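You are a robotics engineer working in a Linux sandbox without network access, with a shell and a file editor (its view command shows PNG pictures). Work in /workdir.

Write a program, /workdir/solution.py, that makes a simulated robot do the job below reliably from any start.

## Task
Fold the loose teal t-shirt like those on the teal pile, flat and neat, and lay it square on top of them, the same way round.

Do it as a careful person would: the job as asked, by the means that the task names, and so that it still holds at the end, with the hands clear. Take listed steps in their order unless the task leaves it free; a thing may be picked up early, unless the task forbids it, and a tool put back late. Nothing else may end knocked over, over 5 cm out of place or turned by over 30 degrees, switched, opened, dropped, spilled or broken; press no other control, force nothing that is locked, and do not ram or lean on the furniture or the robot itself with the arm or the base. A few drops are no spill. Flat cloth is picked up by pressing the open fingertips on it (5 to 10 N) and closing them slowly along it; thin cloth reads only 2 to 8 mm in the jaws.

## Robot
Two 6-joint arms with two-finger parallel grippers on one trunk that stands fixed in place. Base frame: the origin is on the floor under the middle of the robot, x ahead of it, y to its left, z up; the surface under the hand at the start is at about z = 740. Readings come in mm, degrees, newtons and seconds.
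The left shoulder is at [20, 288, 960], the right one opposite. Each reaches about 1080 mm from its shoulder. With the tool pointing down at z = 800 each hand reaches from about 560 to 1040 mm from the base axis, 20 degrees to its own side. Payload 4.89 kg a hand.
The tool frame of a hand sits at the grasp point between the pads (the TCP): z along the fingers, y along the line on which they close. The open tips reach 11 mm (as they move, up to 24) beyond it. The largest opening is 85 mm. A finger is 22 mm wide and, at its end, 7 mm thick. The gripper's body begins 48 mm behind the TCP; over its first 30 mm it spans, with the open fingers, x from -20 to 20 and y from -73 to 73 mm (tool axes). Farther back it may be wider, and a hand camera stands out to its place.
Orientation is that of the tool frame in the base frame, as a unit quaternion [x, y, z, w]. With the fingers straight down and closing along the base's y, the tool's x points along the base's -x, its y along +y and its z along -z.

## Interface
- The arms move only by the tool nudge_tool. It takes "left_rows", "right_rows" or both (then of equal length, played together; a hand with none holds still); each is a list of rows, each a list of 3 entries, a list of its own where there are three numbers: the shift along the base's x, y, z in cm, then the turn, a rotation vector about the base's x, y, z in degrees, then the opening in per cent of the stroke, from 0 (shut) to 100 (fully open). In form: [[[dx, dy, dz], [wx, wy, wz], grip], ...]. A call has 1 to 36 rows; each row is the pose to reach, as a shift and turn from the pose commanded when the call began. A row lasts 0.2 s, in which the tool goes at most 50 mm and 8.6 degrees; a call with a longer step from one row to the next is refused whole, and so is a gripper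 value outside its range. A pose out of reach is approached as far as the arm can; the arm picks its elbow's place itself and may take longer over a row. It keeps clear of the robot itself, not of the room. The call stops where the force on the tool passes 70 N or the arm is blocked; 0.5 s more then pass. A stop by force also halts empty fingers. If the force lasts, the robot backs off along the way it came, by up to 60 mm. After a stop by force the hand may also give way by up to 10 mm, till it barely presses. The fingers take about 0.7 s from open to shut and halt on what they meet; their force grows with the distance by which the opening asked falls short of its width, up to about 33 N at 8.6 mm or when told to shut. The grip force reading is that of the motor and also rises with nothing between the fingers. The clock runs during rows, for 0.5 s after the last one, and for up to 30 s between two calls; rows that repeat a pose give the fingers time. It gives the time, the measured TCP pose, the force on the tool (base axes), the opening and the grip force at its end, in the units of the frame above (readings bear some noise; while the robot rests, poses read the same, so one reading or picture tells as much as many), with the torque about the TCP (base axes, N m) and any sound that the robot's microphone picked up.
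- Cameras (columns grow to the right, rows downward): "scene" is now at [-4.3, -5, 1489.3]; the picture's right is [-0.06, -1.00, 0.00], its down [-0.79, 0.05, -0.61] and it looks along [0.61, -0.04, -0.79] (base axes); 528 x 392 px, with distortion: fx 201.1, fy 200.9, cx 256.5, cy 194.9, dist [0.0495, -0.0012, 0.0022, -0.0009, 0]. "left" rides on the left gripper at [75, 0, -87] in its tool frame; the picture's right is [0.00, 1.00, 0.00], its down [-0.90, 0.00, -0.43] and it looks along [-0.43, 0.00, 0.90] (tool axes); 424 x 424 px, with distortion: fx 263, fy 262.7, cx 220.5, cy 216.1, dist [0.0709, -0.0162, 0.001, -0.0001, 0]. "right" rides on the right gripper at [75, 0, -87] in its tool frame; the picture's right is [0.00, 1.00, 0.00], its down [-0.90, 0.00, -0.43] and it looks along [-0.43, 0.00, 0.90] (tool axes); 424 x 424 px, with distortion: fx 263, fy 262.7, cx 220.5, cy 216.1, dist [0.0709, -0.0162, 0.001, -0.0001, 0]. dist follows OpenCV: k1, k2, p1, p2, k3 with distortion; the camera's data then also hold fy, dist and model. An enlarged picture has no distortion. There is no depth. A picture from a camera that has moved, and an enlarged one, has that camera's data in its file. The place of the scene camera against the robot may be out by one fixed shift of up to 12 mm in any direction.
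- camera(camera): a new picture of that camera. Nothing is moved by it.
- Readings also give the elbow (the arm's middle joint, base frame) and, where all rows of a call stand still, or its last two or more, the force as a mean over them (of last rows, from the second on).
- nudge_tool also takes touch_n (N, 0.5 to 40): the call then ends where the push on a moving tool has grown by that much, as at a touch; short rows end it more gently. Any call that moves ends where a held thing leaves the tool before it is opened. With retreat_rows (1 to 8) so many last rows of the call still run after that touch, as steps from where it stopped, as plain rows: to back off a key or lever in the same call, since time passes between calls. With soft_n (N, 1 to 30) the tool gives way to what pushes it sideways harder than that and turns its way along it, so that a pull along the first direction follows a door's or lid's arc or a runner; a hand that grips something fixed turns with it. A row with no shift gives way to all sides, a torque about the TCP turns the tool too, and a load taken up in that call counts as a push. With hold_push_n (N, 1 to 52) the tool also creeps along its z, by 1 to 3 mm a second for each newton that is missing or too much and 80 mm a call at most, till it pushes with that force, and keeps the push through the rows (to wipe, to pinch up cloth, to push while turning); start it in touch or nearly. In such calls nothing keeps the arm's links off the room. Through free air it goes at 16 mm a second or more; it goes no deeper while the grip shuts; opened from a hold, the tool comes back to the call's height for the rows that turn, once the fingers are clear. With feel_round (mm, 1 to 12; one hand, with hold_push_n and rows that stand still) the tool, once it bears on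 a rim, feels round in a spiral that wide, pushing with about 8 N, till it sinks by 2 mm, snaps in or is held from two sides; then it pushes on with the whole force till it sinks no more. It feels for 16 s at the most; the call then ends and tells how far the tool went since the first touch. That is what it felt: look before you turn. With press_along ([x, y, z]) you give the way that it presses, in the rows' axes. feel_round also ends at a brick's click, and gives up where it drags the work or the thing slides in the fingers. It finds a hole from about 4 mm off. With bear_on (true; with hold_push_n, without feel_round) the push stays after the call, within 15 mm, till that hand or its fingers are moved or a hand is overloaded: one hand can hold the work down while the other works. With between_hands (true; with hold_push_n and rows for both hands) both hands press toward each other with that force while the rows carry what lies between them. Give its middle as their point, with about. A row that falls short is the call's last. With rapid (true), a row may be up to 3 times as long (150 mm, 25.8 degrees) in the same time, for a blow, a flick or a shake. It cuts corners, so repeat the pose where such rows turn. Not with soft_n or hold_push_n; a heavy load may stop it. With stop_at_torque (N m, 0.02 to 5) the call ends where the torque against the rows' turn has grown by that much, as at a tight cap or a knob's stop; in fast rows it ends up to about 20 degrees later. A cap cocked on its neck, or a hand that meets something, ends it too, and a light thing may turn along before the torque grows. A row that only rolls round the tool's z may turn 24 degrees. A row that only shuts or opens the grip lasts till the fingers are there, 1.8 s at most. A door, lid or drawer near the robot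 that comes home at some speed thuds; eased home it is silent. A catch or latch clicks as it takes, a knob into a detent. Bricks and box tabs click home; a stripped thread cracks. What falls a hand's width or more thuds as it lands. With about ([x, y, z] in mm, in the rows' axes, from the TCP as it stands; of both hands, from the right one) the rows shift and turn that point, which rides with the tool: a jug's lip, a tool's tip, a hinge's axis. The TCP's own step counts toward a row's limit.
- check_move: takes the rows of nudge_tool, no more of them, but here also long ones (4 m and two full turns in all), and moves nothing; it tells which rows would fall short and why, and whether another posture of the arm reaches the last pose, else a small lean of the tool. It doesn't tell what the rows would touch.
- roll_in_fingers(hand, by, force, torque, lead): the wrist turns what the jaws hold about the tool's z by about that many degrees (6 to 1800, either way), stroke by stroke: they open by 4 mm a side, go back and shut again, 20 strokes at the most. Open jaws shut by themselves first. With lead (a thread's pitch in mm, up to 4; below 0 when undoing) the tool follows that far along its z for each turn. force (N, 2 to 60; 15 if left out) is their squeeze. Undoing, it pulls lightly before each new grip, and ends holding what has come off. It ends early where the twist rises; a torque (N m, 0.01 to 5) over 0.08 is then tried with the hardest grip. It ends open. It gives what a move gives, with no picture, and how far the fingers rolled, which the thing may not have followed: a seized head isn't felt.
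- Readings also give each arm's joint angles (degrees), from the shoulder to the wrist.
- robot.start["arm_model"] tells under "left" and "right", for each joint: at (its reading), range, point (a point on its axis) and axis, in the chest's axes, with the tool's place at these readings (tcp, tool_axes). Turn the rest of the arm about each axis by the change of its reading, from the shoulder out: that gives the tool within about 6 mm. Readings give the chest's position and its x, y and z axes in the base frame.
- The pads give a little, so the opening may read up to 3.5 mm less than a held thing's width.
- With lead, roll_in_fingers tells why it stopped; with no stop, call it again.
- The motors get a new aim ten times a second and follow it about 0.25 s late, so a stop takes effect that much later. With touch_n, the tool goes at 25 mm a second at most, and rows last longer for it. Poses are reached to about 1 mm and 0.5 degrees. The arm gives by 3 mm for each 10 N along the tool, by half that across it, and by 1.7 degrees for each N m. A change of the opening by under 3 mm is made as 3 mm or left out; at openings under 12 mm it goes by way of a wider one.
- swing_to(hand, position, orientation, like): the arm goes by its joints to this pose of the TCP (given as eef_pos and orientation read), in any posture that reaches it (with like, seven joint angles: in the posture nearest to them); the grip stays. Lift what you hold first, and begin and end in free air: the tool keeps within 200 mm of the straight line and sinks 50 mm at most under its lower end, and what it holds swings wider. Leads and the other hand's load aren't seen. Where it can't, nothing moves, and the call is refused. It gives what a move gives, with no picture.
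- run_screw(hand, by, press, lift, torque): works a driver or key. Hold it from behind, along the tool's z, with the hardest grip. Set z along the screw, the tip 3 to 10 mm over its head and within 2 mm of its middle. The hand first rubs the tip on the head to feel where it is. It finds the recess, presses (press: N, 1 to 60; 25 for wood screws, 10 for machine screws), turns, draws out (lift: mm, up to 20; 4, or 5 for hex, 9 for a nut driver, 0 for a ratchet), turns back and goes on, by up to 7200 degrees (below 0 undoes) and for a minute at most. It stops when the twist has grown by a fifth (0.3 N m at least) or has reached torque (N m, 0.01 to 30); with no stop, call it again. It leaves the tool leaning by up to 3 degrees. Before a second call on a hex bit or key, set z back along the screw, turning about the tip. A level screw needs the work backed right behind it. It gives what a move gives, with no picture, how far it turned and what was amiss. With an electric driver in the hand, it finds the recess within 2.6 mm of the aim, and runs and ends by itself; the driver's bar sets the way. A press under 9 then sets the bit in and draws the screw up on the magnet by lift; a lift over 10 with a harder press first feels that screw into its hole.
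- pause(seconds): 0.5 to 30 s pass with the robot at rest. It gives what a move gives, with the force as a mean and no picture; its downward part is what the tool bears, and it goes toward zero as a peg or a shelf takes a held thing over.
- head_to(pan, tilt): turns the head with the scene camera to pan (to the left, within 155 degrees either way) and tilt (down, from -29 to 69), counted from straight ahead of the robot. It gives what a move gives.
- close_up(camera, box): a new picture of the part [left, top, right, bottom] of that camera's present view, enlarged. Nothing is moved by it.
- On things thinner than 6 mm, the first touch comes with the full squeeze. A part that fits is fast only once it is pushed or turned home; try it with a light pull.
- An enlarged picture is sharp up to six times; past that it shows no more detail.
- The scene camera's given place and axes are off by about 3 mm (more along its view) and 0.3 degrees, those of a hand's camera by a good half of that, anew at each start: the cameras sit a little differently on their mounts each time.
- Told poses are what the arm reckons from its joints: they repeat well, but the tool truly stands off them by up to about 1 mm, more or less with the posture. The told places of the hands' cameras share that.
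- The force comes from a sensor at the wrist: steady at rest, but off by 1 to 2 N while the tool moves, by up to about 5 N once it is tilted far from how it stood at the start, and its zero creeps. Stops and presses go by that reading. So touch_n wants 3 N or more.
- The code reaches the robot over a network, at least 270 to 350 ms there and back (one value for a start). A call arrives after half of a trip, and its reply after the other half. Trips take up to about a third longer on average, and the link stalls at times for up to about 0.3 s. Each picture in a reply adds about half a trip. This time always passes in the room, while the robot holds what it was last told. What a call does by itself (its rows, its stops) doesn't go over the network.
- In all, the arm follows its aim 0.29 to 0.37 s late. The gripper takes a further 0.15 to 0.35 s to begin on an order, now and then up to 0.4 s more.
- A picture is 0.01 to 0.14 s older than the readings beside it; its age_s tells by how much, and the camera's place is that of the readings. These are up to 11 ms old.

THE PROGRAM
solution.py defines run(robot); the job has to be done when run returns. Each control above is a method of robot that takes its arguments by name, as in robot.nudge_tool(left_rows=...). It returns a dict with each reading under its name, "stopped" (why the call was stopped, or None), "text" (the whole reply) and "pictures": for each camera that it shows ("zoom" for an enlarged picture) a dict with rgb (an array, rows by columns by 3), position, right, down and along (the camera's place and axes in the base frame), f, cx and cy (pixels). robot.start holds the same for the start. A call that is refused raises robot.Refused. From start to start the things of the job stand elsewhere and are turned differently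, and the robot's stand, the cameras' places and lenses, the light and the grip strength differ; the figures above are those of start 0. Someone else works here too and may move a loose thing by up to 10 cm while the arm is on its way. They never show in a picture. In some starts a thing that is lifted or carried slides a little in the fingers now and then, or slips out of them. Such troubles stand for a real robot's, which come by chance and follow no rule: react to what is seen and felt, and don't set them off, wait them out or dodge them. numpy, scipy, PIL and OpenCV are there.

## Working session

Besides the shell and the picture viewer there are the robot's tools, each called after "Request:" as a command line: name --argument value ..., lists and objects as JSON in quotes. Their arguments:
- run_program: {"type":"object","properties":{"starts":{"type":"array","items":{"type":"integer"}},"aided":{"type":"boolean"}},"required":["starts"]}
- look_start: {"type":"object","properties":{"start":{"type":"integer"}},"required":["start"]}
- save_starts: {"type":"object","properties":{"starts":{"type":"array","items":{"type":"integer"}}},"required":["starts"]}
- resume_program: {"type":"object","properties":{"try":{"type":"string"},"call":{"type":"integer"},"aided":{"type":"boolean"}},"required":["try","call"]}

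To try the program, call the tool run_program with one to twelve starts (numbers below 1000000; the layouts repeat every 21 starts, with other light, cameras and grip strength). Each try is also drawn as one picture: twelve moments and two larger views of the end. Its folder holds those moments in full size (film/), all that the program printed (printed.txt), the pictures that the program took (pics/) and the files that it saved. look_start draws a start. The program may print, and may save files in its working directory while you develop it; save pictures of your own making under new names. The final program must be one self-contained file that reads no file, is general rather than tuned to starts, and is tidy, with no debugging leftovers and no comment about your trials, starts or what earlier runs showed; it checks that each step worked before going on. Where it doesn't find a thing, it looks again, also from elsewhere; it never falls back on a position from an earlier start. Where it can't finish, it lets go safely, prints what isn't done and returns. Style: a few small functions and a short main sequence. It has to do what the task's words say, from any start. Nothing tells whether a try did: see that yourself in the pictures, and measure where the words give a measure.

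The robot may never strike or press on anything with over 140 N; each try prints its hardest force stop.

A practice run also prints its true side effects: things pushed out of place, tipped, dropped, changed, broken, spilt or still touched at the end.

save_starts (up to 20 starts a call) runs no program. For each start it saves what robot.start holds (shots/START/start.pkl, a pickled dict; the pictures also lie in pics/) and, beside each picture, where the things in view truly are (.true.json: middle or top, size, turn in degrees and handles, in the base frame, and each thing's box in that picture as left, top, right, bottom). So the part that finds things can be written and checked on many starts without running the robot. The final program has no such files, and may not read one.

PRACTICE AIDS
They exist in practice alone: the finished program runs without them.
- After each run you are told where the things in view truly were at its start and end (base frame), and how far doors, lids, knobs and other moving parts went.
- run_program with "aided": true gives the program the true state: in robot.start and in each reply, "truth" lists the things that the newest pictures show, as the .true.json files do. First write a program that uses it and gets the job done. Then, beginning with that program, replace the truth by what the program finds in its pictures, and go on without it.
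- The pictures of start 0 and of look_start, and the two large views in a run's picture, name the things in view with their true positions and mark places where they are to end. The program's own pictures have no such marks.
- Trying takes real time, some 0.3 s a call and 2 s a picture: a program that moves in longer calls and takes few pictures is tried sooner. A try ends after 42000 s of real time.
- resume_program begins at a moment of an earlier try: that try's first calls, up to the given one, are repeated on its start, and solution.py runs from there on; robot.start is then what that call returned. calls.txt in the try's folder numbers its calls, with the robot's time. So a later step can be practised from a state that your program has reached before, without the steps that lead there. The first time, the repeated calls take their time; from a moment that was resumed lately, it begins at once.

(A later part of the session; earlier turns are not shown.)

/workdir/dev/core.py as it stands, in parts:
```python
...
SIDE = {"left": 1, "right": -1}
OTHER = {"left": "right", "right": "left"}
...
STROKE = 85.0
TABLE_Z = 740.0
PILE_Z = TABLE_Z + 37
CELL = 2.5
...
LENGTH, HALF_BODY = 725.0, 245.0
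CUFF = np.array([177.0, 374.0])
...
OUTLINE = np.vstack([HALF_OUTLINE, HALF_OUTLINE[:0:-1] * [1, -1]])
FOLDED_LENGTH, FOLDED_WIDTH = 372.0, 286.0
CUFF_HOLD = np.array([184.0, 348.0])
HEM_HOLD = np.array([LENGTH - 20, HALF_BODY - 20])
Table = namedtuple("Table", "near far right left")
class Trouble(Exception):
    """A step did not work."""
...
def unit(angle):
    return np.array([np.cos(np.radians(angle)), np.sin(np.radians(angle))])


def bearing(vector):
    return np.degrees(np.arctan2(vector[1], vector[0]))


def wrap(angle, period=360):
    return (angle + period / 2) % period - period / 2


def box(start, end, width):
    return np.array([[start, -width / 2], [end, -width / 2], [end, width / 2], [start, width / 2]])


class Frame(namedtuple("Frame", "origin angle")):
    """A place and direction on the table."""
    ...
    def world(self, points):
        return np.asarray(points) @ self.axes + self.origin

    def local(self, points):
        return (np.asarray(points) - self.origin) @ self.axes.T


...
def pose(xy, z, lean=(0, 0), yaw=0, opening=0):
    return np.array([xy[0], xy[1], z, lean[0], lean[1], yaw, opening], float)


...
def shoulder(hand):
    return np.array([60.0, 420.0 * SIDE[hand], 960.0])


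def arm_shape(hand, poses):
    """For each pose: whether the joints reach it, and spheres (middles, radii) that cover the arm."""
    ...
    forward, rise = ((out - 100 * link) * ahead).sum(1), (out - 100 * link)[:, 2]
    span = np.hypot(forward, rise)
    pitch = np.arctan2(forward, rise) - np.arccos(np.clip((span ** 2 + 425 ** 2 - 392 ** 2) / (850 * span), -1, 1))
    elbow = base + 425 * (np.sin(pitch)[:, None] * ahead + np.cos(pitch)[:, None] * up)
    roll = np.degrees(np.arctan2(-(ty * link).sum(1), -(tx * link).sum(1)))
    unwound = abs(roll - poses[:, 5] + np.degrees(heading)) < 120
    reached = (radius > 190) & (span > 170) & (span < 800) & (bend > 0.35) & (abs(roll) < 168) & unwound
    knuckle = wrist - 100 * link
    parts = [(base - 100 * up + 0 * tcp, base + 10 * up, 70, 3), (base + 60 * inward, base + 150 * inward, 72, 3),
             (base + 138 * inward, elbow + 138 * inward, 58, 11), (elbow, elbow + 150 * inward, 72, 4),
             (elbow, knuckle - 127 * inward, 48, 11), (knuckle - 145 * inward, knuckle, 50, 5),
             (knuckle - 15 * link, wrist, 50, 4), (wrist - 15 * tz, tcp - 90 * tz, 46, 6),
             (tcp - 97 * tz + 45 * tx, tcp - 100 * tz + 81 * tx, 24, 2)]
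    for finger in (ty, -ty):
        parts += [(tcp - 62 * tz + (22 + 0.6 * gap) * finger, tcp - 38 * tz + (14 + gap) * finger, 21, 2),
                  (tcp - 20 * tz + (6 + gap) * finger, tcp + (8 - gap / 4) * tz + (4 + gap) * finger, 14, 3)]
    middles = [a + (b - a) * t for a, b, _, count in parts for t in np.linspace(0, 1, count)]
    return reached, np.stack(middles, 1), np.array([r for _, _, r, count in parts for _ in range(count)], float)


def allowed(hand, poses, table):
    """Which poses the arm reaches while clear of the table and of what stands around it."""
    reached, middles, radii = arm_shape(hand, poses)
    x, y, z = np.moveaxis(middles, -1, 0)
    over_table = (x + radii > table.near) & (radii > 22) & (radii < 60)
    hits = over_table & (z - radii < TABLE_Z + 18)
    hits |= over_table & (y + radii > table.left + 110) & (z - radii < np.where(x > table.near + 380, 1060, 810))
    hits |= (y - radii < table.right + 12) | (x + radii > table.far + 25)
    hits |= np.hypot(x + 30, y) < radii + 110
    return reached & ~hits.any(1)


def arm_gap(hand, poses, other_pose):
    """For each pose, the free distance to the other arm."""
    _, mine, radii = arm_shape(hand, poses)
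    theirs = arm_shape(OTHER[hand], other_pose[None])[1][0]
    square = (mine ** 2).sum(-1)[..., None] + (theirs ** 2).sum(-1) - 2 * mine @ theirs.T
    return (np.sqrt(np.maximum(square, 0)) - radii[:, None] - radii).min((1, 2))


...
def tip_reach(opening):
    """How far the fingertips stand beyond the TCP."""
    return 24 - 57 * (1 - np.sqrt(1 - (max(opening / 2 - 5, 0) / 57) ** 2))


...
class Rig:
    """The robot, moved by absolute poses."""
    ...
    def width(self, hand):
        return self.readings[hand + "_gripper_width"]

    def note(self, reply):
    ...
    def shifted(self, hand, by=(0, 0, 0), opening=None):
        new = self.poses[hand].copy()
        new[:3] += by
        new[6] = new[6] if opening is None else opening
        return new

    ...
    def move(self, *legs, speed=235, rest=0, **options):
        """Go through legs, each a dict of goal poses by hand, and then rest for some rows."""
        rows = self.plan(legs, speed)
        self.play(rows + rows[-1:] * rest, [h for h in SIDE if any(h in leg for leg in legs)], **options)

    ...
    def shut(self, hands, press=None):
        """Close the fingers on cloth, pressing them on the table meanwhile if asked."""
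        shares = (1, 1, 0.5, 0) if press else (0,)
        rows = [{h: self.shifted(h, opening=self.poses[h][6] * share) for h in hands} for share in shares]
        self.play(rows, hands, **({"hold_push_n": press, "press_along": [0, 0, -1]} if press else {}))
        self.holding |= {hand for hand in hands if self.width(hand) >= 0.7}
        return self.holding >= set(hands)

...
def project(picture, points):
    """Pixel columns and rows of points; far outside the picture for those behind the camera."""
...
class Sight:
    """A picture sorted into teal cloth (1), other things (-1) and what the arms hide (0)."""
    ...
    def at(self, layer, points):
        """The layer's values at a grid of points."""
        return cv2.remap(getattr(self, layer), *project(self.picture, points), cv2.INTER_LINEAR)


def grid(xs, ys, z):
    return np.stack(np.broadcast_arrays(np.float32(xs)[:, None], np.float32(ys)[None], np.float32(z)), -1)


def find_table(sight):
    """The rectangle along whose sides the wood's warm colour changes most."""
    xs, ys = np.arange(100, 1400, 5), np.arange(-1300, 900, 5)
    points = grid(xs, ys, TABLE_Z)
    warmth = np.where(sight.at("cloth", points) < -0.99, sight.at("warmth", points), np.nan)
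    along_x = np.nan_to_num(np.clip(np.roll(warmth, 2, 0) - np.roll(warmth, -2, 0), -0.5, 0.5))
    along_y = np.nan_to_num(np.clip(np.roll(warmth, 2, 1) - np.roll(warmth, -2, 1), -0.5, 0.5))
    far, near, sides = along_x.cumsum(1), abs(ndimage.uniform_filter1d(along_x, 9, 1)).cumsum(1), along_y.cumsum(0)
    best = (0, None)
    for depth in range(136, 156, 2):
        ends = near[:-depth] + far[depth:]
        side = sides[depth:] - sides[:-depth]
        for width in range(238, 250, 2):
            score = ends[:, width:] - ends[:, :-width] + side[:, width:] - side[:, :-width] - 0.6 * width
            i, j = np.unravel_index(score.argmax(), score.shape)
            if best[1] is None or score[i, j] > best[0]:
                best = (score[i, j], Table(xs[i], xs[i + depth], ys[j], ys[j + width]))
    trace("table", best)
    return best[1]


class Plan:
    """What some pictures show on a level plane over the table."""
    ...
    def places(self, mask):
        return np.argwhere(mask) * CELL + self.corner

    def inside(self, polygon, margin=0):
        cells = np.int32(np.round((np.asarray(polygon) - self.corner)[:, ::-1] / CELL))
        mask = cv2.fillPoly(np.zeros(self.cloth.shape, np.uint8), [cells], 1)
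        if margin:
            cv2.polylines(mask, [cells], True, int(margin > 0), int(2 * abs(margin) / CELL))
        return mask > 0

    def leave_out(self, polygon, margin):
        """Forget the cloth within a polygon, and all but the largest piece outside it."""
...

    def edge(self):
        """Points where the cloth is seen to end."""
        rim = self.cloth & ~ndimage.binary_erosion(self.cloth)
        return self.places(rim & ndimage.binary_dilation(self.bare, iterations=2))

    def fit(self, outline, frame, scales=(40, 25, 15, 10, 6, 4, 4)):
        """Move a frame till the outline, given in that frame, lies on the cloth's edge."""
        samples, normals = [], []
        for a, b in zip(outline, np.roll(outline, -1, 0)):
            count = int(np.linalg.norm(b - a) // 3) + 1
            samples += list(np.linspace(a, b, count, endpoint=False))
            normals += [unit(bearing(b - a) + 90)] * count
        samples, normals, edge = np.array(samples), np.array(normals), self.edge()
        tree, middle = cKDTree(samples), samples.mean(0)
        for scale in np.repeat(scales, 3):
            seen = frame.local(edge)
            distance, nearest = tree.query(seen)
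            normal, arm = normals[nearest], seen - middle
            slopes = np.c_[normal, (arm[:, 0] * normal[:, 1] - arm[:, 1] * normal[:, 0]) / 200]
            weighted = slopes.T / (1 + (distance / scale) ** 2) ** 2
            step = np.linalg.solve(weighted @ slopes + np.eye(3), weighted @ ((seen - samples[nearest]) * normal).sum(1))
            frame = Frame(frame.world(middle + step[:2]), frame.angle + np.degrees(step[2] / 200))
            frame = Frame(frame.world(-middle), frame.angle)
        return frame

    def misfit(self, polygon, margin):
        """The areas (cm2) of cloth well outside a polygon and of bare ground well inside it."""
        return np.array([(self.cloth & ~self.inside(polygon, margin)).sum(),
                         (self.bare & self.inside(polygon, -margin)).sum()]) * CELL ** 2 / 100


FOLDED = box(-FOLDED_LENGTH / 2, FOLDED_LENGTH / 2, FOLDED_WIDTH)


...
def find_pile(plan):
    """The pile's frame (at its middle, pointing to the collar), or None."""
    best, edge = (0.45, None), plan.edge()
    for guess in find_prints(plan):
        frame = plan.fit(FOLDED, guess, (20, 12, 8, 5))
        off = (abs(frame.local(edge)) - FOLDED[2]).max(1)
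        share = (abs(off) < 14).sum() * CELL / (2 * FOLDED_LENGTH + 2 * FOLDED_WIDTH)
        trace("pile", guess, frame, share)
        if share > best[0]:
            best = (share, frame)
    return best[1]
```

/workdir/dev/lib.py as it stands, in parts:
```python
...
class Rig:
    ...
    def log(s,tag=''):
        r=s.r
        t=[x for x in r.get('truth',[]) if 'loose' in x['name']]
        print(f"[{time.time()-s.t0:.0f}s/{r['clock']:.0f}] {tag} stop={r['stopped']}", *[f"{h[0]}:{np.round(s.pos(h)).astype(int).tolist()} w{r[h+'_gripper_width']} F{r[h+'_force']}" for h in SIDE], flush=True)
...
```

View /tmp/a.png

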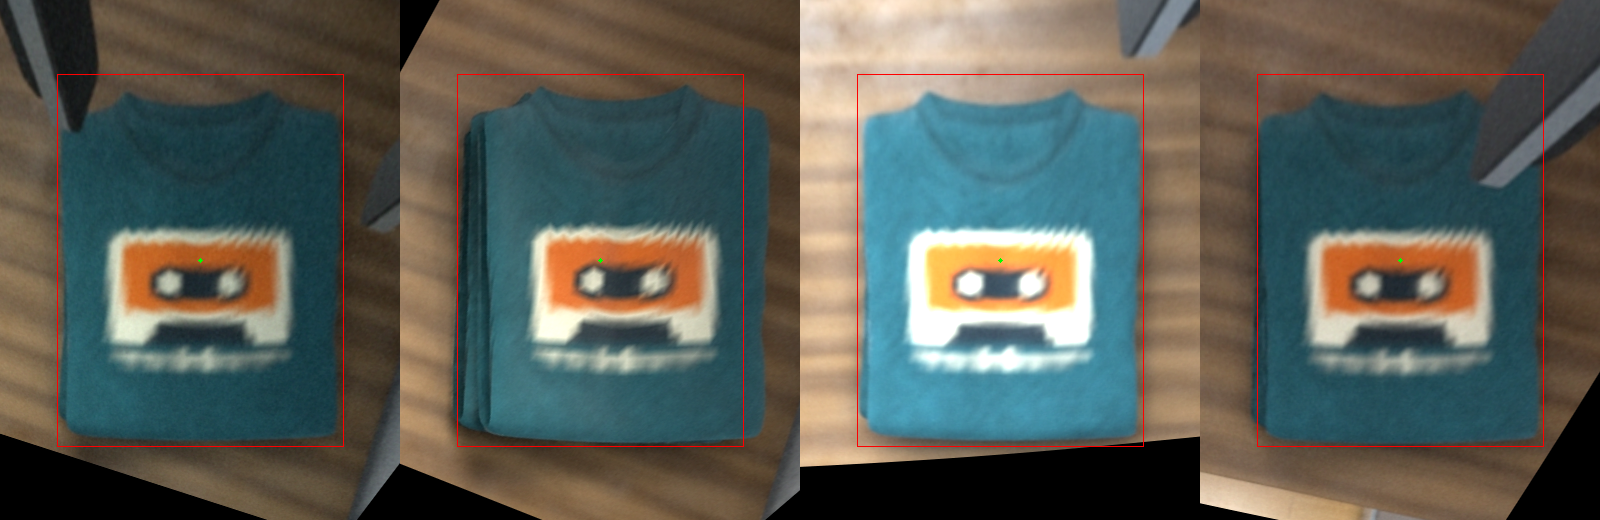

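```bash
cd /workdir
cd dev && python3 - <<'E'
s=open('core.py').read()
s=s.replace("for depth in range(136, 156, 2):","for depth in range(140, 149, 2):")
s=s.replace("""(base + 60 * inward, base + 150 * inward, 72, 3),""","""(base + 60 * inward, base + 165 * inward, 74, 3),""")
s=s.replace("(elbow, elbow + 150 * inward, 72, 4)","(elbow, elbow + 165 * inward, 74, 4)")
s=s.replace("(knuckle - 15 * link, wrist, 50, 4), (wrist - 15 * tz, tcp - 90 * tz, 46, 6),","(knuckle - 25 * link, wrist, 50, 4), (wrist - 28 * tz, tcp - 90 * tz, 47, 6),")
s=s.replace("(tcp - 62 * tz + (22 + 0.6 * gap) * finger, tcp - 38 * tz + (14 + gap) * finger, 21, 2)","(tcp - 70 * tz + (40 + 0.35 * gap) * finger, tcp - 38 * tz + (16 + gap) * finger, 21, 3)")
s=s.replace("""    return reached & ~hits.any(1)
""","""    return reached & ~hits.any(1) & (least_gap(middles[:, :12], radii[:12], middles[:, 32:], radii[32:]) > 0)
""")
a=s.index("def arm_gap"); b=s.index("LEANS =")
s=s[:a]+'''def arm_gap(hand, poses, other_pose):
    """For each pose, the free distance to the other arm."""
    return least_gap(*arm_shape(hand, poses)[1:], *arm_shape(OTHER[hand], other_pose[None])[1:])


'''+s[b:]
s=s.replace("def allowed(","""def least_gap(middles, radii, others, other_radii):
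    square = (middles ** 2).sum(-1)[:, :, None] + (others ** 2).sum(-1)[:, None] - 2 * middles @ others.transpose(0, 2, 1)
    return (np.sqrt(np.maximum(square, 0)) - radii[:, None] - other_radii).min((1, 2))


def allowed(""")
s=s.replace("FOLDED_LENGTH, FOLDED_WIDTH = 372.0, 286.0\n","FOLDED_LENGTH, FOLDED_WIDTH = 360.0, 280.0\n")
s=s.replace("FOLDED = box(-FOLDED_LENGTH / 2, FOLDED_LENGTH / 2, FOLDED_WIDTH)\n","""HALF_FOLDED = np.array([[153, 0], [155, 45], [168, 72], [152, 90], [146, 138], [-179, 138]])
FOLDED = np.vstack([HALF_FOLDED, HALF_FOLDED[:0:-1] * [1, -1]])
""")
s=s.replace("""        frame = plan.fit(FOLDED, guess, (20, 12, 8, 5))
        off = (abs(frame.local(edge)) - FOLDED[2]).max(1)
        share = (abs(off) < 14).sum() * CELL / (2 * FOLDED_LENGTH + 2 * FOLDED_WIDTH)
""","""        frame = plan.fit(FOLDED, Frame(guess.world([15, 0]), guess.angle), (20, 12, 8, 5))
        band = plan.inside(frame.world(FOLDED), 14) & ~plan.inside(frame.world(FOLDED), -14)
        share = (band & plan.rim()).sum() * CELL / (2 * FOLDED_LENGTH + 2 * FOLDED_WIDTH)
""").replace("best, edge = (0.45, None), plan.edge()","best = (0.5, None)")
s=s.replace('''    def edge(self):
        """Points where the cloth is seen to end."""
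        rim = self.cloth & ~ndimage.binary_erosion(self.cloth)
        return self.places(rim & ndimage.binary_dilation(self.bare, iterations=2))
''','''    def rim(self):
        """Where the cloth is seen to end."""
        return self.cloth & ~ndimage.binary_erosion(self.cloth) & ndimage.binary_dilation(self.bare, iterations=2)

    def edge(self):
        return self.places(self.rim())
''')
s=s.replace("def fit(self, outline, frame, scales=(40, 25, 15, 10, 6, 4, 4)):","def fit(self, outline, frame, scales=(60, 40, 25, 15, 10, 8), edge=None):")
s=s.replace("samples, normals, edge = np.array(samples), np.array(normals), self.edge()","samples, normals, edge = np.array(samples), np.array(normals), self.edge() if edge is None else edge")
s+='''

def corner_near(plan, point, inset):
    """Where to pinch the cloth's corner at a point, and the bearing from the corner into the cloth."""
    cloth = plan.places(plan.cloth)
    inward = bearing(cloth[np.linalg.norm(cloth - point, axis=1) < 50].mean(0) - point)
    return point + inset * unit(inward), inward


def find_tip(plan):
    """The point of a heap that sticks out most."""
    depth = ndimage.distance_transform_edt(plan.cloth) * CELL
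    beyond = ndimage.distance_transform_edt(depth < min(50, depth.max() * 0.9))
    rim = plan.rim()
    return plan.places(rim)[beyond[rim].argmax()]


def find_lowest(sights, top):
    """Where to take the lowest corner of the cloth that hangs from a point."""
    offsets, heights = np.arange(-150, 151, 5), np.arange(PILE_Z + 20, top[2] - 250, 5)
    points = np.array([grid(top[0] + offsets, top[1] + offsets, z) for z in heights])
    votes = np.array([sight.at("cloth", points.reshape(len(heights), -1, 3)) for sight in sights])
    solid = ((votes > 0.3).sum(0) >= 2) & (votes > -0.3).all(0)
    labels, count = ndimage.label(solid.reshape(points.shape[:3]), np.ones((3, 3, 3)))
    if not count:
        raise Trouble("the hanging shirt is not in sight")
    cloth = points[labels == np.bincount(labels.ravel())[1:].argmax() + 1]
    lowest = cloth[cloth[:, 2] < cloth[:, 2].min() + 6].mean(0)
    around = cloth[np.linalg.norm(cloth - lowest, axis=1) < 25].mean(0)
    return np.array([*(lowest[:2] + around[:2]) / 2, lowest[2] + 20], float)


def upright_view(sight, layer, poses):
    """A layer on the upright plane through both hands: 5 mm a cell, downward and from the left hand to the right."""
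    left, right = poses["left"][:3], poses["right"][:3]
    line = np.linspace(left, right, int(np.linalg.norm(right - left) / 5))
    drop = np.arange(0, min(left[2], right[2]) - TABLE_Z, 5)
    return sight.at(layer, line - drop[:, None, None] * [0, 0, 1])


# ---------------------------------------------------------------- basic acts

def viewpoint(hand, target, z=1200):
    """A pose from which the hand's camera looks down at a place on the table."""
    base = shoulder(hand)[:2]
    out = np.asarray(target) - [50, 0] - base
    xy = base + unit(bearing(out)) * np.clip(np.linalg.norm(out), 360, 690 + 0.5 * (1200 - z))
    lean = np.degrees(np.arctan((target - xy + [75, 0]) / (z + 87 - TABLE_Z))) - [12, 0]
    return pose(xy, z, lean, 0, STROKE)


def look(rig, targets, z=1200, first=()):
    """Pictures from the given hands, each brought over its target."""
    rig.move(*first, {hand: viewpoint(hand, target, z) for hand, target in targets.items()})
    return [rig.picture(hand) for hand in targets]


def pinch_pose(rig, hand, xy, yaw, opening, surface=TABLE_Z + 3, slack=30, other_pose=None):
    """The most upright pose with both fingertips on a place, closing across the given yaw, and its cost."""
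    options = [(abs(tilt) + 0.6 * abs(turn) + 0.05 * abs(wrap(yaw + turn + flip)), tilt, wrap(yaw + turn + flip))
               for tilt in range(-48, 49, 6) for turn in range(-slack, slack + 1, 10) for flip in (0, 180)]
    costs, tilts, yaws = np.array(sorted(options)).T
    reach, sines, cosines = tip_reach(opening), np.sin(np.radians(tilts)), np.cos(np.radians(tilts))
    ways = unit(yaws).T
    poses = np.c_[xy - ways * (reach * sines)[:, None], surface + reach * cosines + 11 * abs(sines),
                  ways * tilts[:, None], yaws, np.full(len(yaws), opening)]
    good = allowed(hand, poses, rig.table) & allowed(hand, poses + [0, 0, 70, 0, 0, 0, 0], rig.table)
    if other_pose is not None:
        good &= arm_gap(hand, poses, other_pose) > 25
    if not good.any():
        raise Trouble(f"the {hand} hand cannot pinch at {np.round(xy)}")
    return poses[good.argmax()]


def raised(poses, by, opening=None):
    return {hand: np.r_[p[:2], p[2] + by, p[3:6], p[6] if opening is None else opening] for hand, p in poses.items()}


def pinch(rig, poses, above=60, press=7):
    """Press the open fingertips on the cloth and close them; tell whether all the hands caught some."""
    rig.move(raised(poses, above), raised(poses, 14), raised(poses, 1))
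    if rig.shut(list(poses), press):
        return True
    rig.holding -= set(poses)
    rig.move(raised(poses, 4), raised(poses, 60))
    return False


def let_go(rig, hands, opening=35):
    """Open the hands; gives the leg that takes them up and clear."""
    rig.holding -= set(hands)
    rig.move({hand: rig.shifted(hand, opening=opening) for hand in hands})
    return {hand: rig.shifted(hand, (0, 0, 80)) for hand in hands}


# ---------------------------------------------------------------- opening the shirt out

def free_middle(table, pile):
    """The y of the middle of the free part of the table."""
    border = pile.world(FOLDED)[:, 1].max() + 20
    return min(max((border + table.left) / 2, border + LENGTH / 2), table.left + 75 - LENGTH / 2)


def survey(rig):
    """Look the table over with both hands; gives the pictures and the pile's frame."""
    table = rig.table
    for shift in (0, -110, 110):
        x = (table.near + table.far) / 2 + shift
        sights = look(rig, {"left": (x, table.left - 380), "right": (x, table.right + 340 + shift / 2)}, 1230)
        pile = find_pile(Plan(sights, table, PILE_Z))
        if pile:
            return sights, pile
    raise Trouble("the pile is not in sight")


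def take_tip(rig, hand, sights, pile):
    """Pinch the part of the loose shirt that sticks out most."""
    plan = Plan(sights, rig.table, TABLE_Z + 15, agree=True).leave_out(pile.world(FOLDED), 20)
    tip = find_tip(plan)
    aside = {OTHER[hand]: pose((430, 400 * SIDE[OTHER[hand]]), 1150, opening=STROKE)}
    for _ in range(4):
        rig.move({**aside, hand: viewpoint(hand, tip + [30, 0], 1000)})
        plan = Plan([rig.picture(hand)], rig.table, TABLE_Z + 15).leave_out(pile.world(FOLDED), 20)
        expected, tip = tip, find_tip(plan)
        trace("tip", expected, tip, plan=plan, marks=[expected, tip])
        if np.linalg.norm(tip - expected) < 60:
            place, inward = corner_near(plan, tip, 18)
            if pinch(rig, {hand: pinch_pose(rig, hand, place, inward, 50)}, above=130):
                return
    raise Trouble("the loose shirt could not be picked up")


def hanging_pose(rig, hand):
    """As high as the hand gets over a part of the table that both hands reach."""
    xy = np.array([np.clip(rig.table.near + 200, 600, 680), min(0, rig.table.left - 150)])
    out = xy - shoulder(hand)[:2]
    z = 1060 + np.sqrt(790 ** 2 - (np.sqrt(out @ out - 131 ** 2) - 242) ** 2)
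    heading = bearing(out) + 10 * SIDE[hand]
    return pose(xy, z, 90 * unit(heading), heading)


def take_lowest(rig, holder):
    """Let the shirt hang from one hand and take its lowest corner with the other."""
    hand, top = OTHER[holder], hanging_pose(rig, holder)
    side = SIDE[hand]
    heading = bearing(top[:2] - shoulder(hand)[:2]) - 12 * side

    def facing(point, distance, around=0):
        turned = heading - side * around / 2
        return pose(point[:2] - distance * unit(heading - side * around), point[2], 75 * unit(turned), turned, STROKE)

    corner = top[:3] + [*20 * unit(top[5]), -760]
    lift = {holder: rig.shifted(holder, (0, 0, max(0, 1000 - rig.poses[holder][2])))}
    for attempt in range(4):
        rig.move(*([] if attempt else [lift]), {holder: top, hand: facing(corner, 230, 42)}, rest=8)
        sights = [rig.picture("scene"), rig.picture(hand)]
        corner = find_lowest(sights, top)
        rig.move({hand: facing(corner, 130)})
        rough, corner = corner, find_lowest(sights[1:] + [rig.picture(hand)], top)
        trace("lowest", rough, corner, truth=True)
        rig.move({hand: facing(corner, 80)}, {hand: facing(corner, -2)}, speed=160)
        if rig.shut([hand]):
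            trace("took", shoot=[hand], rig=rig, truth=True)
            return
        rig.move({hand: facing(corner, 0)}, {hand: facing(corner, 150)})
    raise Trouble("the lowest corner of the shirt could not be taken")


def spread_poses(x, middle, span, z, tilt=30):
    return {hand: pose((x, middle + side * span / 2), z, tilt * unit(-50 * side), -50 * side) for hand, side in SIDE.items()}


def hem_hand_of(rig):
    """The hand at the hem, if the shirt hangs open between a hem corner and the opposite cuff."""
    cloth = upright_view(rig.picture("scene"), "cloth", rig.poses) > 0
    labels, count = ndimage.label(cloth)
    if not count:
        return None
    cloth = labels == np.bincount(labels.ravel())[1:].argmax() + 1
    depths = 5 * (cloth * np.arange(len(cloth))[:, None]).max(0)
    near_left, near_right = depths[14:30].mean(), depths[-30:-14].mean()
    trace("diagonal", depths[::8], cloth.sum() / 4, near_left, near_right, truth=True)
    if depths.max() < 400 or abs(near_left - near_right) < 50:
        return None
    return "left" if near_left < near_right else "right"


def hold_diagonally(rig, holder, middle):
    """Pass the shirt from hand to hand till they hold a hem corner and the opposite cuff; gives the hand at the hem."""
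    for _ in range(4):
        take_lowest(rig, holder)
        span = np.linalg.norm((rig.poses["left"] - rig.poses["right"])[:3])
        trace("span", span)
        if span > 660:
            rig.move(spread_poses(max(rig.table.near + 250, 700), min(middle / 2, rig.table.left + 50 - span / 2), span - 15, 1370), rest=3)
            hem_hand = hem_hand_of(rig)
            if hem_hand:
                return hem_hand
        top = hanging_pose(rig, OTHER[holder])
        level = spread_poses(top[0], top[1], 0.85 * span, 1370, 60)
        under = level[holder].copy()
        under[:3] = top[:3] + np.array([0, 0.45 * SIDE[holder], -0.75]) * span
        rig.move(level, {OTHER[holder]: top, holder: under})
        let_go(rig, [holder], STROKE)
        holder = OTHER[holder]
    raise Trouble("the shirt did not open out")


def take_other_cuff(rig, hem_hand, pile):
    """Lay the hanging sleeve on the table and move the hand at the cuff over to it."""
    hand, side = OTHER[hem_hand], SIDE[hem_hand]
    x, y = rig.poses[hem_hand][:2]
    rig.move(raised(rig.poses, -90),
             {hem_hand: pose((x - 380, y - 30 * side), 930, yaw=-50 * side),
              hand: pose((x - 380, rig.poses[hand][1] + 60 * side), 900, yaw=50 * side)})
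    cuff = np.array([x - 60, y - 260 * side])
    first = [let_go(rig, [hand], STROKE)]
    for attempt in range(3):
        plan = Plan(look(rig, {hand: cuff}, 1040, first), rig.table, TABLE_Z + 5).leave_out(pile.world(FOLDED), 15)
        edge = plan.edge()
        edge = edge[np.linalg.norm(edge - cuff, axis=1) < 220]
        if not len(edge):
            break
        expected, cuff, first = cuff, edge[(edge @ unit(33 * side)).argmax()], []
        place, inward = corner_near(plan, cuff, 27 + 5 * attempt)
        trace("cuff", expected, cuff, inward, plan=plan, marks=[expected, cuff, place], truth=True)
        if pinch(rig, {hand: pinch_pose(rig, hand, place, inward, 45, slack=60, other_pose=rig.poses[hem_hand])}):
            return
    raise Trouble("the second cuff could not be taken")


# ---------------------------------------------------------------- folding

def flap_poses(frame, sign, holds, angle, lift=1.0, short=0):
    """The hands' poses with a side flap turned by an angle about its fold line."""
    poses = {}
    for hand, (along, across) in holds.items():
        out, up = (across - FOLDED_WIDTH / 2 - short) * unit(angle)
        poses[hand] = pose(frame.world([along, sign * (FOLDED_WIDTH / 2 + out)]), TABLE_Z + max(40, 20 + lift * up), yaw=-70 * SIDE[hand])
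    return poses


def lay_face_down(rig, hem_hand, middle, pile):
    """Lay the shirt out from its far cuff up to the fold line of the held side.

    Gives the shirt's frame, the side of it that is held, and the places held."""
    table, side = rig.table, SIDE[hem_hand]
    holds = {hem_hand: HEM_HOLD - [8, 0], OTHER[hem_hand]: CUFF_HOLD}

    def hands_at(x, laid):
        return {hand: pose((x, middle + side * (along - LENGTH / 2)), TABLE_Z + 15 + CUFF[1] + across - laid, yaw=-70 * SIDE[hand])
                for hand, (along, across) in holds.items()}

    rig.move({OTHER[hem_hand]: rig.shifted(OTHER[hem_hand], (0, 0, 120))}, hands_at(max(640, table.near + 220), -50), rest=4)
    sight = rig.picture("scene")
    shown = upright_view(sight, "orange", rig.poses).sum() / 4
    way = -1 if shown > 15 else 1
    cuff_x = max(table.near + 25, 300) if way > 0 else min(table.far - 25, max(table.near + 530, 930))
    fold = CUFF[1] + FOLDED_WIDTH / 2
    trace("print", shown, way, truth=True)
    rig.move(hands_at(np.clip(cuff_x - way * 60, 290, min(table.far - 70, 960)), -40), rest=3)
    rig.move(hands_at(cuff_x + way * 170, 130), hands_at(cuff_x + way * (fold + 25), fold + 10), speed=200)
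    frame = Frame(np.array([cuff_x + way * CUFF[1], middle - side * LENGTH / 2]), 90 * side)
    trace("laid", frame, shoot=["scene"], rig=rig, truth=True)
    return frame, -way * side, holds


def fold_flap(rig, frame, sign, holds, start):
    """Carry the held side over the back and let it go."""
    rig.move(*[flap_poses(frame, sign, holds, angle, 0.75, 10) for angle in range(start, 181, 30)], speed=160)
    trace("flap", shoot=["scene"], rig=rig, truth=True)
    return let_go(rig, holds)


def look_at_shirt(rig, frame, pile, first=(), across=0):
    ends = sorted((frame.world([along, across]) for along in (140, LENGTH - 140)), key=lambda p: -p[1])
    sights = look(rig, dict(zip(SIDE, ends)), first=first)
    return Plan(sights, rig.table, TABLE_Z + 5).leave_out(pile.world(FOLDED), 12)


def fold_sides(rig, frame, sign, holds, pile):
    clear = fold_flap(rig, frame, sign, holds, 120)
    plan = look_at_shirt(rig, frame, pile, [clear], -sign * 100)
    outline = np.c_[OUTLINE[:, 0], sign * np.minimum(OUTLINE[:, 1], FOLDED_WIDTH / 2)]
    frame = plan.fit(outline, frame)
    trace("one side", frame, plan.misfit(frame.world(outline), 20), plan=plan, outline=frame.world(outline), truth=True)
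    edge, poses = plan.edge(), {}
    seen = frame.local(edge) * [1, -sign]
    for hand, (along, across) in holds.items():
        outward = unit(45) if along > LENGTH / 2 else unit(80)
        place, inward = corner_near(plan, edge[(seen @ outward).argmax()], 27)
        poses[hand] = pinch_pose(rig, hand, place, inward, 45, slack=60)
        holds[hand] = frame.local(place) * [1, -sign]
    trace("holds", holds)
    if not pinch(rig, poses):
        raise Trouble("the second side could not be picked up")
    clear = fold_flap(rig, frame, -sign, holds, 30)
    plan = look_at_shirt(rig, frame, pile, [clear])
    outline = np.clip(OUTLINE, [0, -FOLDED_WIDTH / 2], [LENGTH, FOLDED_WIDTH / 2])
    frame = plan.fit(outline, frame)
    trace("both sides", frame, plan.misfit(frame.world(outline), 15), plan=plan, outline=frame.world(outline), truth=True)
    return frame


FIRST = "right"


def run(robot):
    rig = Rig(robot)
    rig.table = find_table(Sight(robot.start["pictures"]["scene"], rig.poses))
    sights, pile = survey(rig)
    middle = free_middle(rig.table, pile)
    rig.note(robot.head_to(pan=float(bearing([700, middle])), tilt=36))
    take_tip(rig, FIRST, sights, pile)
    hem_hand = hold_diagonally(rig, FIRST, middle)
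    take_other_cuff(rig, hem_hand, pile)
    frame, sign, holds = lay_face_down(rig, hem_hand, middle, pile)
    frame = fold_sides(rig, frame, sign, holds, pile)
    trace("state", keep=dict(table=rig.table, pile=pile, frame=frame))
'''
open('core.py','w').write(s)
E
cat > devrun.py <<'E'
"""dev hooks around core"""
import os, time, pickle, traceback, numpy as np, cv2
import core
np.set_printoptions(precision=1, suppress=True, linewidth=200, legacy='1.25')
class Spy:
    def __init__(s,robot):
        s._r=robot; s.start=robot.start; s.Refused=robot.Refused; s.n=0; s.truth=robot.start.get('truth'); s.clock=robot.start.get('clock',0); s.t0=time.time()
    def __getattr__(s,name):
        f=getattr(s._r,name)
        def call(**k):
            r=f(**k); s.n+=1
            if 'truth' in r: s.truth=r['truth']
            s.clock=r.get('clock',s.clock)
            return r
        return call
def draw(plan,marks=(),outline=None):
    im=sum(cv2.remap(np.float32(s.picture['rgb']),*core.project(s.picture,plan.points),1)*(w==plan.weights.max(0))[...,None] for s,w in zip(plan.sights,plan.weights))
    im=np.uint8(np.clip(im*1.25,0,255)); im[~plan.cloth&~plan.bare]//=2
    im=cv2.resize(im,None,fx=2,fy=2); px=lambda p:np.int32(np.round((np.asarray(p)-plan.corner)[...,::-1]/core.CELL*2+.5))
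    for p in px(plan.edge())[::2]: im[p[1],p[0]]=(0,255,0)
    if outline is not None: cv2.polylines(im,[px(outline)],True,(255,0,0),1)
    for m,c in zip(marks,[(255,255,0),(255,0,255),(255,255,255),(0,255,255)]*3): cv2.circle(im,tuple(px(m)),3,c,-1)
    return im[::-1,::-1,::-1]
def fmt(x):
    if isinstance(x,core.Frame): return f'Frame({np.round(x.origin)},{x.angle:.1f})'
    if isinstance(x,(float,np.floating)): return f'{x:.2f}'
    return str(x)
def hook(robot,out='.',quiet=False):
    spy=Spy(robot); log=open(f'{out}/log.txt','w'); 
    def say(*a): print(f'[{spy.n} {spy.clock:.0f}s {time.time()-spy.t0:.0f}]',*a,file=log,flush=True)
    def trace(*what,rig=None,reply=None,plan=None,marks=(),outline=None,truth=False,shoot=(),keep=None):
        if reply is not None:
            extra=[l for l in reply['text'].split('\n') if not l.startswith(('clock','left_','right_','chest','head','left joints','right joints'))]
            say('  .',*[f"{h[0]}{np.round(rig.poses[h][:6]).astype(int).tolist()} w{rig.width(h)} F{reply[h+'_force']}" for h in core.SIDE],*(['!!']+extra if extra else [])); return
        for c in shoot: rig.picture(c)
        say(*map(fmt,what))
        if plan is not None: cv2.imwrite(f"{out}/v{spy.n:03d}_{what[0].replace(' ','_')}.png",draw(plan,marks,outline))
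        if truth and spy.truth:
            for t in spy.truth:
                if 'loose' in t['name']: say('    T',{k:(np.array(v).astype(int).tolist() if isinstance(v,list) else v) for k,v in t.items() if k not in('name','box')})
        if keep: pickle.dump(keep,open(f'{out}/{what[0]}.pkl','wb'))
    core.trace=trace
    if not hasattr(core.Rig,'_pic'): core.Rig._pic=core.Rig.picture
    def picture(self,camera):
        s=core.Rig._pic(self,camera)
        if not quiet: pickle.dump((s.picture,dict(self.poses),self.table,spy.truth),open(f'{out}/s{spy.n:03d}_{camera}.pkl','wb'))
        return s
    core.Rig.picture=picture
    spy.say=say
    return spy
def start_no():
    import re
    return int(re.findall(r'start(\d+)',os.getcwd())[-1])
def guarded(spy,f):
    try: f(spy); spy.say('END ok')
    except Exception as e:
        spy.say('END',traceback.format_exc()); print('FAILED',repr(e))
E
cat > mock.py <<'E'
"""kinematic mock with crude synthetic pictures; the scene is chosen by the calling function"""
import sys, os, pickle, json, inspect, numpy as np, cv2
import core, devrun
from core import *
TAB={0:(185,450),1:(380,270),2:(280,565),3:(290,520),4:(232,462),5:(236,472),6:(195,515),7:(228,420),8:(470,475),9:(485,360),10:(335,305),11:(183,382),12:(232,412),13:(425,522),14:(432,225),15:(230,530),16:(432,503),17:(280,160),18:(230,612),19:(280,573)}
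def pile_of(s):
    if s==14: return Frame(np.array([775.,-690]),-14)
    x=[x for x in json.load(open(f'/workdir/shots/{s}/pics/000_scene.true.json'))['things'] if 'folded' in x['name']][0]
    return Frame(np.array(x['centre'][:2]),x['yaw']+90)
def table_of(s): n,l=TAB[s]; return Table(n,n+722,l-1210,l)
class Mock:
    class Refused(Exception): pass
    def __init__(m,s,face):
        m.start=pickle.load(open(f'/workdir/shots/{s}/start.pkl','rb')); m.r={k:v for k,v in m.start.items() if k!='pictures'}
        m.pile=pile_of(s); m.face=face; m.r['text']='clock'
        m.heap=np.array(json.load(open(f'/workdir/shots/{s}/pics/000_scene.true.json'))['things'][0]['corners'])[:,:2]
    def head_to(m,**k): m.r['clock']+=2; return dict(m.r)
    def pause(m,seconds): m.r['clock']+=seconds+.8; return dict(m.r)
    def nudge_tool(m,**k):
        for h in SIDE:
            rows=k.get(h+'_rows')
            if not rows: continue
            assert len(rows)<=36
            P=np.array([[0,0,0]]+[r[0] for r in rows])*10; R=Rotation.from_rotvec([[0,0,0]]+[r[1] for r in rows],degrees=True)
            f=3 if k.get('rapid') else 1
            assert np.linalg.norm(np.diff(P,axis=0),axis=1).max()<=50*f and np.degrees((R[1:]*R[:-1].inv()).magnitude()).max()<=8.6*f,'row too long'
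            m.r[h+'_eef_pos']=list(m.r[h+'_eef_pos']+P[-1]); m.r[h+'_orientation']=list((R[-1]*Rotation.from_quat(m.r[h+'_orientation'])).as_quat())
            m.r[h+'_gripper_width']=round(max(2.2,rows[-1][2]*.85),1); n=len(rows)
        m.r['clock']+=n*.2+.9
        return dict(m.r)
    def camera(m,camera):
        m.r['clock']+=.7
        p=dict(m.start['pictures'][camera])
        if camera!='scene':
            R=Rotation.from_quat(m.r[camera+'_orientation']); p['position']=m.r[camera+'_eef_pos']+R.apply([75,0,-87])
            p['right'],p['down'],p['along']=R.apply([[0,1,0],[-.902,0,-.432],[-.432,0,.902]])
        else:
            a=np.radians(36); p['right'],p['down'],p['along']=np.array([[0,-1,0],[-np.sin(a),0,-np.cos(a)],[np.cos(a),0,-np.sin(a)]])
        im=np.zeros_like(p['rgb']); im[:]=(120,88,60)
        def poly(P,z=None,c=(35,75,80)):
            P=np.array(P,float)
            if z is not None: P=np.c_[P,np.full(len(P),z)]
            P=np.vstack([np.linspace(a,b,30) for a,b in zip(P,np.roll(P,-1,0))]); P=P[(P-p['position'])@p['along']>30]
            if len(P)>2: cv2.fillPoly(im,[np.int32(np.stack(project(p,P),-1))],c)
        def packet(fr,z):
            poly(fr.world(FOLDED),z); poly(fr.world(box(-85,30,185)),z,(220,215,190)); poly(fr.world(box(-50,20,150)),z,(200,100,40))
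        packet(m.pile,PILE_Z)
        st={f.function:f.frame.f_locals for f in inspect.stack()}
        pos={h:np.array(m.r[h+'_eef_pos']) for h in SIDE}
        if 'take_lowest' in st:
            t=pos[st['take_lowest']['holder']]
            for a in range(0,180,20):
                u=np.r_[unit(a),0]*70; poly([t,t+u-[0,0,700],t-[0,0,800],t-u-[0,0,700]])
        elif 'hem_hand_of' in st:
            a,b=pos[core.FIRST],pos[OTHER[core.FIRST]]
            poly([a+(b-a)*f-[0,0,d] for f,d in [(0,0),(.33,320),(.28,350),(.33,490),(.75,390),(.9,280),(1,0)]])
        elif 'take_other_cuff' in st:
            L=st['take_other_cuff']; c=np.array([L['x']-70,L['y']-250*L['side']]); poly(c+np.array([[0,0],[-140,38],[-300,0],[-300,-400],[-30,-190]])*[1,L['side']],744)
        elif 'lay_face_down' in st and 'way' not in st['lay_face_down']:
            a,b=pos['left'],pos['right']; poly([a,b,b-[0,0,550],a-[0,0,550]]); c=(a+b)/2-[0,0,300]
            if m.face: poly([c+[0,y,z] for y,z in box(-40,40,150)],c=(200,100,40))
        elif m.extra(st,poly,packet): pass
        elif 'look_at_shirt' in st:
            L=st['look_at_shirt']; s=np.sign(L['across'])
            poly(L['frame'].world(np.clip(OUTLINE,[0,-140 if s>=0 else -999],[999,140 if s<=0 else 999])),745)
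        else: poly(m.heap,755)
        p['rgb']=im
        return {'pictures':{camera:p}}
    def extra(m,st,poly,packet): return False
if __name__=='__main__':
    for s in (map(int,sys.argv[1:]) if sys.argv[1:] else range(20)):
        for first,face in (('right',1),('left',0),('right',0),('left',1)):
            core.FIRST=first; out=f'/tmp/mock/{s}_{first}{face}'; os.makedirs(out,exist_ok=True)
            spy=devrun.hook(Mock(s,face),out,quiet=True); print(s,first,face,end=' '); devrun.guarded(spy,core.run); print(round(spy.clock),end=' | ')
        print()
E
python3 -c "
from core import *
p=pose((436,-194),1045,72*unit(50),50,85)[None]
r,m,ra=arm_shape('right',p); print(r,least_gap(m[:,:12],ra[:12],m[:,32:],ra[32:]),len(ra))
"; time python3 mock.py; cat /tmp/mock/0_right1/log.txt | cut -c1-170
```

```text
[False] [3.71164807] 61
0 right 1 92 | 0 left 0 88 | 0 right 0 91 | 0 left 1 89 | 
1 right 1 FAILED Trouble('the loose shirt could not be picked up')
16 | 1 left 0 92 | 1 right 0 FAILED Trouble('the loose shirt could not be picked up')
16 | 1 left 1 FAILED Trouble('the right hand cannot reach [ 960. -238. 1517.]')
56 | 
2 right 1 FAILED Trouble('the loose shirt could not be picked up')
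16 | 2 left 0 FAILED Trouble('the loose shirt could not be picked up')
16 | 2 right 0 FAILED Trouble('the loose shirt could not be picked up')
16 | 2 left 1 FAILED Trouble('the loose shirt could not be picked up')
16 | 
3 right 1 FAILED Trouble('the loose shirt could not be picked up')
17 | 3 left 0 FAILED Trouble('the loose shirt could not be picked up')
15 | 3 right 0 FAILED Trouble('the loose shirt could not be picked up')
17 | 3 left 1 FAILED Trouble('the loose shirt could not be picked up')
15 | 
4 right 1 92 | 4 left 0 89 | 4 right 0 91 | 4 left 1 FAILED Trouble('the right hand cannot reach [ 880.  -48. 1517.]')
52 | 
5 right 1 92 | 5 left 0 88 | 5 right 0 91 | 5 left 1 89 | 
6 right 1 FAILED Trouble('the loose shirt could not be picked up')
16 | 6 left 0 FAILED Trouble('the loose shirt could not be picked up')
16 | 6 right 0 FAILED Trouble('the loose shirt could not be picked up')
16 | 6 left 1 FAILED Trouble('the loose shirt could not be picked up')
16 | 
7 right 1 FAILED Trouble('the loose shirt could not be picked up')
16 | 7 left 0 FAILED Trouble('the loose shirt could not be picked up')
15 | 7 right 0 FAILED Trouble('the loose shirt could not be picked up')
16 | 7 left 1 FAILED Trouble('the loose shirt could not be picked up')
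15 | 
8 right 1 FAILED Trouble('the left hand cannot reach [ 960.  260. 1517.]')
58 | 8 left 0 89 | 8 right 0 94 | 8 left 1 FAILED Trouble('the right hand cannot reach [ 960.  -97. 1517.]')
53 | 
9 right 1 FAILED Trouble('the loose shirt could not be picked up')
17 | 9 left 0 89 | 9 right 0 FAILED Trouble('the loose shirt could not be picked up')
17 | 9 left 1 FAILED Trouble('the right hand cannot reach [ 960. -117. 1517.]')
53 | 
10 right 1 FAILED Trouble('the left hand cannot reach [ 960.   88. 1517.]')
52 | 10 left 0 90 | 10 right 0 89 | 10 left 1 FAILED Trouble('the right hand cannot reach [ 960. -269. 1517.]')
53 | 
11 right 1 FAILED Trouble('the loose shirt could not be picked up')
17 | 11 left 0 FAILED Trouble('the loose shirt could not be picked up')
16 | 11 right 0 FAILED Trouble('the loose shirt could not be picked up')
17 | 11 left 1 FAILED Trouble('the loose shirt could not be picked up')
16 | 
12 right 1 FAILED Trouble('the loose shirt could not be picked up')
17 | 12 left 0 FAILED Trouble('the loose shirt could not be picked up')
15 | 12 right 0 FAILED Trouble('the loose shirt could not be picked up')
17 | 12 left 1 FAILED Trouble('the loose shirt could not be picked up')
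15 | 
13 right 1 FAILED Trouble('the left hand cannot reach [ 960.  340. 1517.]')
54 | 13 left 0 89 | 13 right 0 90 | 13 left 1 FAILED Trouble('the right hand cannot reach [ 960.  -17. 1517.]')
53 | 
14 right 1 FAILED Trouble('the loose shirt could not be picked up')
17 | 14 left 0 FAILED Trouble('the left hand cannot pinch at [ 833. -383.]')
9 | 14 right 0 FAILED Trouble('the loose shirt could not be picked up')
17 | 14 left 1 FAILED Trouble('the left hand cannot pinch at [ 833. -383.]')
9 | 
15 right 1 91 | 15 left 0 89 | 15 right 0 90 | 15 left 1 FAILED Trouble('the right hand cannot reach [ 875.   11. 1517.]')
52 | 
16 right 1 FAILED Trouble('the left hand cannot reach [ 960.  297. 1517.]')
53 | 16 left 0 87 | 16 right 0 89 | 16 left 1 FAILED Trouble('the right hand cannot reach [ 960.  -60. 1517.]')
51 | 
17 right 1 FAILED Trouble('the left hand cannot reach [ 925.  -29. 1517.]')
52 | 17 left 0 90 | 17 right 0 89 | 17 left 1 91 | 
18 right 1 92 | 18 left 0 89 | 18 right 0 91 | 18 left 1 FAILED Trouble('the right hand cannot reach [ 885.   35. 1517.]')
52 | 
19 right 1 92 | 19 left 0 89 | 19 right 0 91 | 19 left 1 FAILED Trouble('the right hand cannot reach [ 930.    3. 1517.]')
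52 | 
[0 0s 0] table (131.14519, Table(near=190, far=900, right=-760, left=450))
[1 2s 0]   . l[495, 70, 1230, 0, 0, 0] w85.0 F[0.0, 0.0, 0.0] r[495, -420, 1230, 0, 0, 0] w85.0 F[0.0, 0.0, 0.0]
[3 2s 0] pile Frame([ 527. -501.],17.9) Frame([ 541. -497.],18.0) 0.89
[5 8s 0]   . l[430, 400, 1150, 0, 0, 0] w85.0 F[0.0, 0.0, 0.0] r[382, 38, 1000, 8, 0, 0] w85.0 F[0.0, 0.0, 0.0]
[6 8s 0] tip [402.5  37.5] [402.5  37.5]
[7 12s 1]   . l[430, 400, 1150, 0, 0, 0] w85.0 F[0.0, 0.0, 0.0] r[418, 28, 764, 0, 0, -30] w50.0 F[0.0, 0.0, 0.0]
[8 14s 1]   . l[430, 400, 1150, 0, 0, 0] w85.0 F[0.0, 0.0, 0.0] r[418, 28, 764, 0, 0, -30] w2.2 F[0.0, 0.0, 0.0]
[9 21s 1]   . l[625, 239, 963, 24, -65, -71] w85.0 F[0.0, 0.0, 0.0] r[600, 0, 1723, 80, 42, 28] w2.2 F[0.0, 0.0, 0.0]
[12 25s 1]   . l[520, 103, 955, 48, -57, -50] w85.0 F[0.0, 0.0, 0.0] r[600, 0, 1723, 80, 42, 28] w2.2 F[0.0, 0.0, 0.0]
[13 25s 1] lowest [603.5   3.2 955.5] [599.8  -0.8 951.3]
[14 27s 1]   . l[601, -2, 951, 48, -57, -50] w85.0 F[0.0, 0.0, 0.0] r[600, 0, 1723, 80, 42, 28] w2.2 F[0.0, 0.0, 0.0]
[15 28s 1]   . l[601, -2, 951, 48, -57, -50] w2.2 F[0.0, 0.0, 0.0] r[600, 0, 1723, 80, 42, 28] w2.2 F[0.0, 0.0, 0.0]
[16 28s 1] took
[16 28s 1] span 771.80
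[17 34s 1]   . l[700, 416, 1370, 19, -23, -50] w2.2 F[0.0, 0.0, 0.0] r[700, -341, 1370, 19, 23, 50] w2.2 F[0.0, 0.0, 0.0]
[18 34s 1] diagonal [  0 150 280 320 355 395 405 415 430 440 455 465 480 415 235 185 135  80  25] 2281.75 305.31 130.00
[19 38s 1]   . l[320, 356, 900, 0, 0, -50] w2.2 F[0.0, 0.0, 0.0] r[320, -311, 930, 0, 0, 50] w2.2 F[0.0, 0.0, 0.0]
[20 39s 1]   . l[320, 356, 900, 0, 0, -50] w85.0 F[0.0, 0.0, 0.0] r[320, -311, 930, 0, 0, 50] w2.2 F[0.0, 0.0, 0.0]
[21 43s 1]   . l[590, -81, 1040, 6, 0, 0] w85.0 F[0.0, 0.0, 0.0] r[320, -311, 930, 0, 0, 50] w2.2 F[0.0, 0.0, 0.0]
[22 43s 1] cuff [640. -81.] [627.5 -92.5] 144.87
[23 46s 1]   . l[605, -77, 765, 0, 0, -35] w45.0 F[0.0, 0.0, 0.0] r[320, -311, 930, 0, 0, 50] w2.2 F[0.0, 0.0, 0.0]
[24 48s 1]   . l[605, -77, 765, 0, 0, -35] w2.2 F[0.0, 0.0, 0.0] r[320, -311, 930, 0, 0, 50] w2.2 F[0.0, 0.0, 0.0]
[25 54s 1]   . l[640, 253, 1527, 36, 0, -70] w2.2 F[0.0, 0.0, 0.0] r[640, -260, 1404, 12, 0, 70] w2.2 F[0.0, 0.0, 0.0]
[26 54s 1] print 125.67 -1
[27 58s 1]   . l[830, 253, 1517, 60, 0, -70] w2.2 F[0.0, 0.0, 0.0] r[830, -260, 1394, 36, 0, 70] w2.2 F[0.0, 0.0, 0.0]
[28 63s 1]   . l[336, 253, 953, 0, 0, -70] w2.2 F[0.0, 0.0, 0.0] r[336, -260, 830, 0, 0, 70] w2.2 F[0.0, 0.0, 0.0]
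[29 63s 1] laid Frame([501. 437.],-90.0)
[30 67s 1]   . l[559, 253, 780, 0, 0, -70] w2.2 F[0.0, 0.0, 0.0] r[436, -260, 780, 0, 0, 70] w2.2 F[0.0, 0.0, 0.0]
[31 67s 1] flap
[32 69s 1]   . l[559, 253, 780, 0, 0, -70] w35.0 F[0.0, 0.0, 0.0] r[436, -260, 780, 0, 0, 70] w35.0 F[0.0, 0.0, 0.0]
[33 72s 1]   . l[551, 297, 1200, 1, 0, 0] w85.0 F[0.0, 0.0, 0.0] r[551, -148, 1200, 1, 0, 0] w85.0 F[0.0, 0.0, 0.0]
[35 72s 2] one side Frame([498. 436.],-90.0) [0. 0.]
[35 72s 2] holds {'right': array([704.2, 225.2]), 'left': array([187. , 344.8])}
[36 78s 2]   . l[843, 249, 765, 0, 0, 7] w45.0 F[0.0, 0.0, 0.0] r[724, -268, 765, 0, 0, -46] w45.0 F[0.0, 0.0, 0.0]
[37 79s 2]   . l[843, 249, 765, 0, 0, 7] w2.2 F[0.0, 0.0, 0.0] r[724, -268, 765, 0, 0, -46] w2.2 F[0.0, 0.0, 0.0]
[38 87s 2]   . l[444, 249, 780, 0, 0, -70] w2.2 F[0.0, 0.0, 0.0] r[563, -268, 780, 0, 0, 70] w2.2 F[0.0, 0.0, 0.0]
[39 87s 2] flap
[40 88s 2]   . l[444, 249, 780, 0, 0, -70] w35.0 F[0.0, 0.0, 0.0] r[563, -268, 780, 0, 0, 70] w35.0 F[0.0, 0.0, 0.0]
[41 92s 2]   . l[448, 296, 1200, 1, 0, 0] w85.0 F[0.0, 0.0, 0.0] r[449, -149, 1200, 1, 0, 0] w85.0 F[0.0, 0.0, 0.0]
[43 92s 2] both sides Frame([497. 435.],-89.9) [0. 0.]
[43 92s 2] state
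[43 92s 2] END ok
real	1m35.903s
user	1m33.186s
sys	0m2.204s
```

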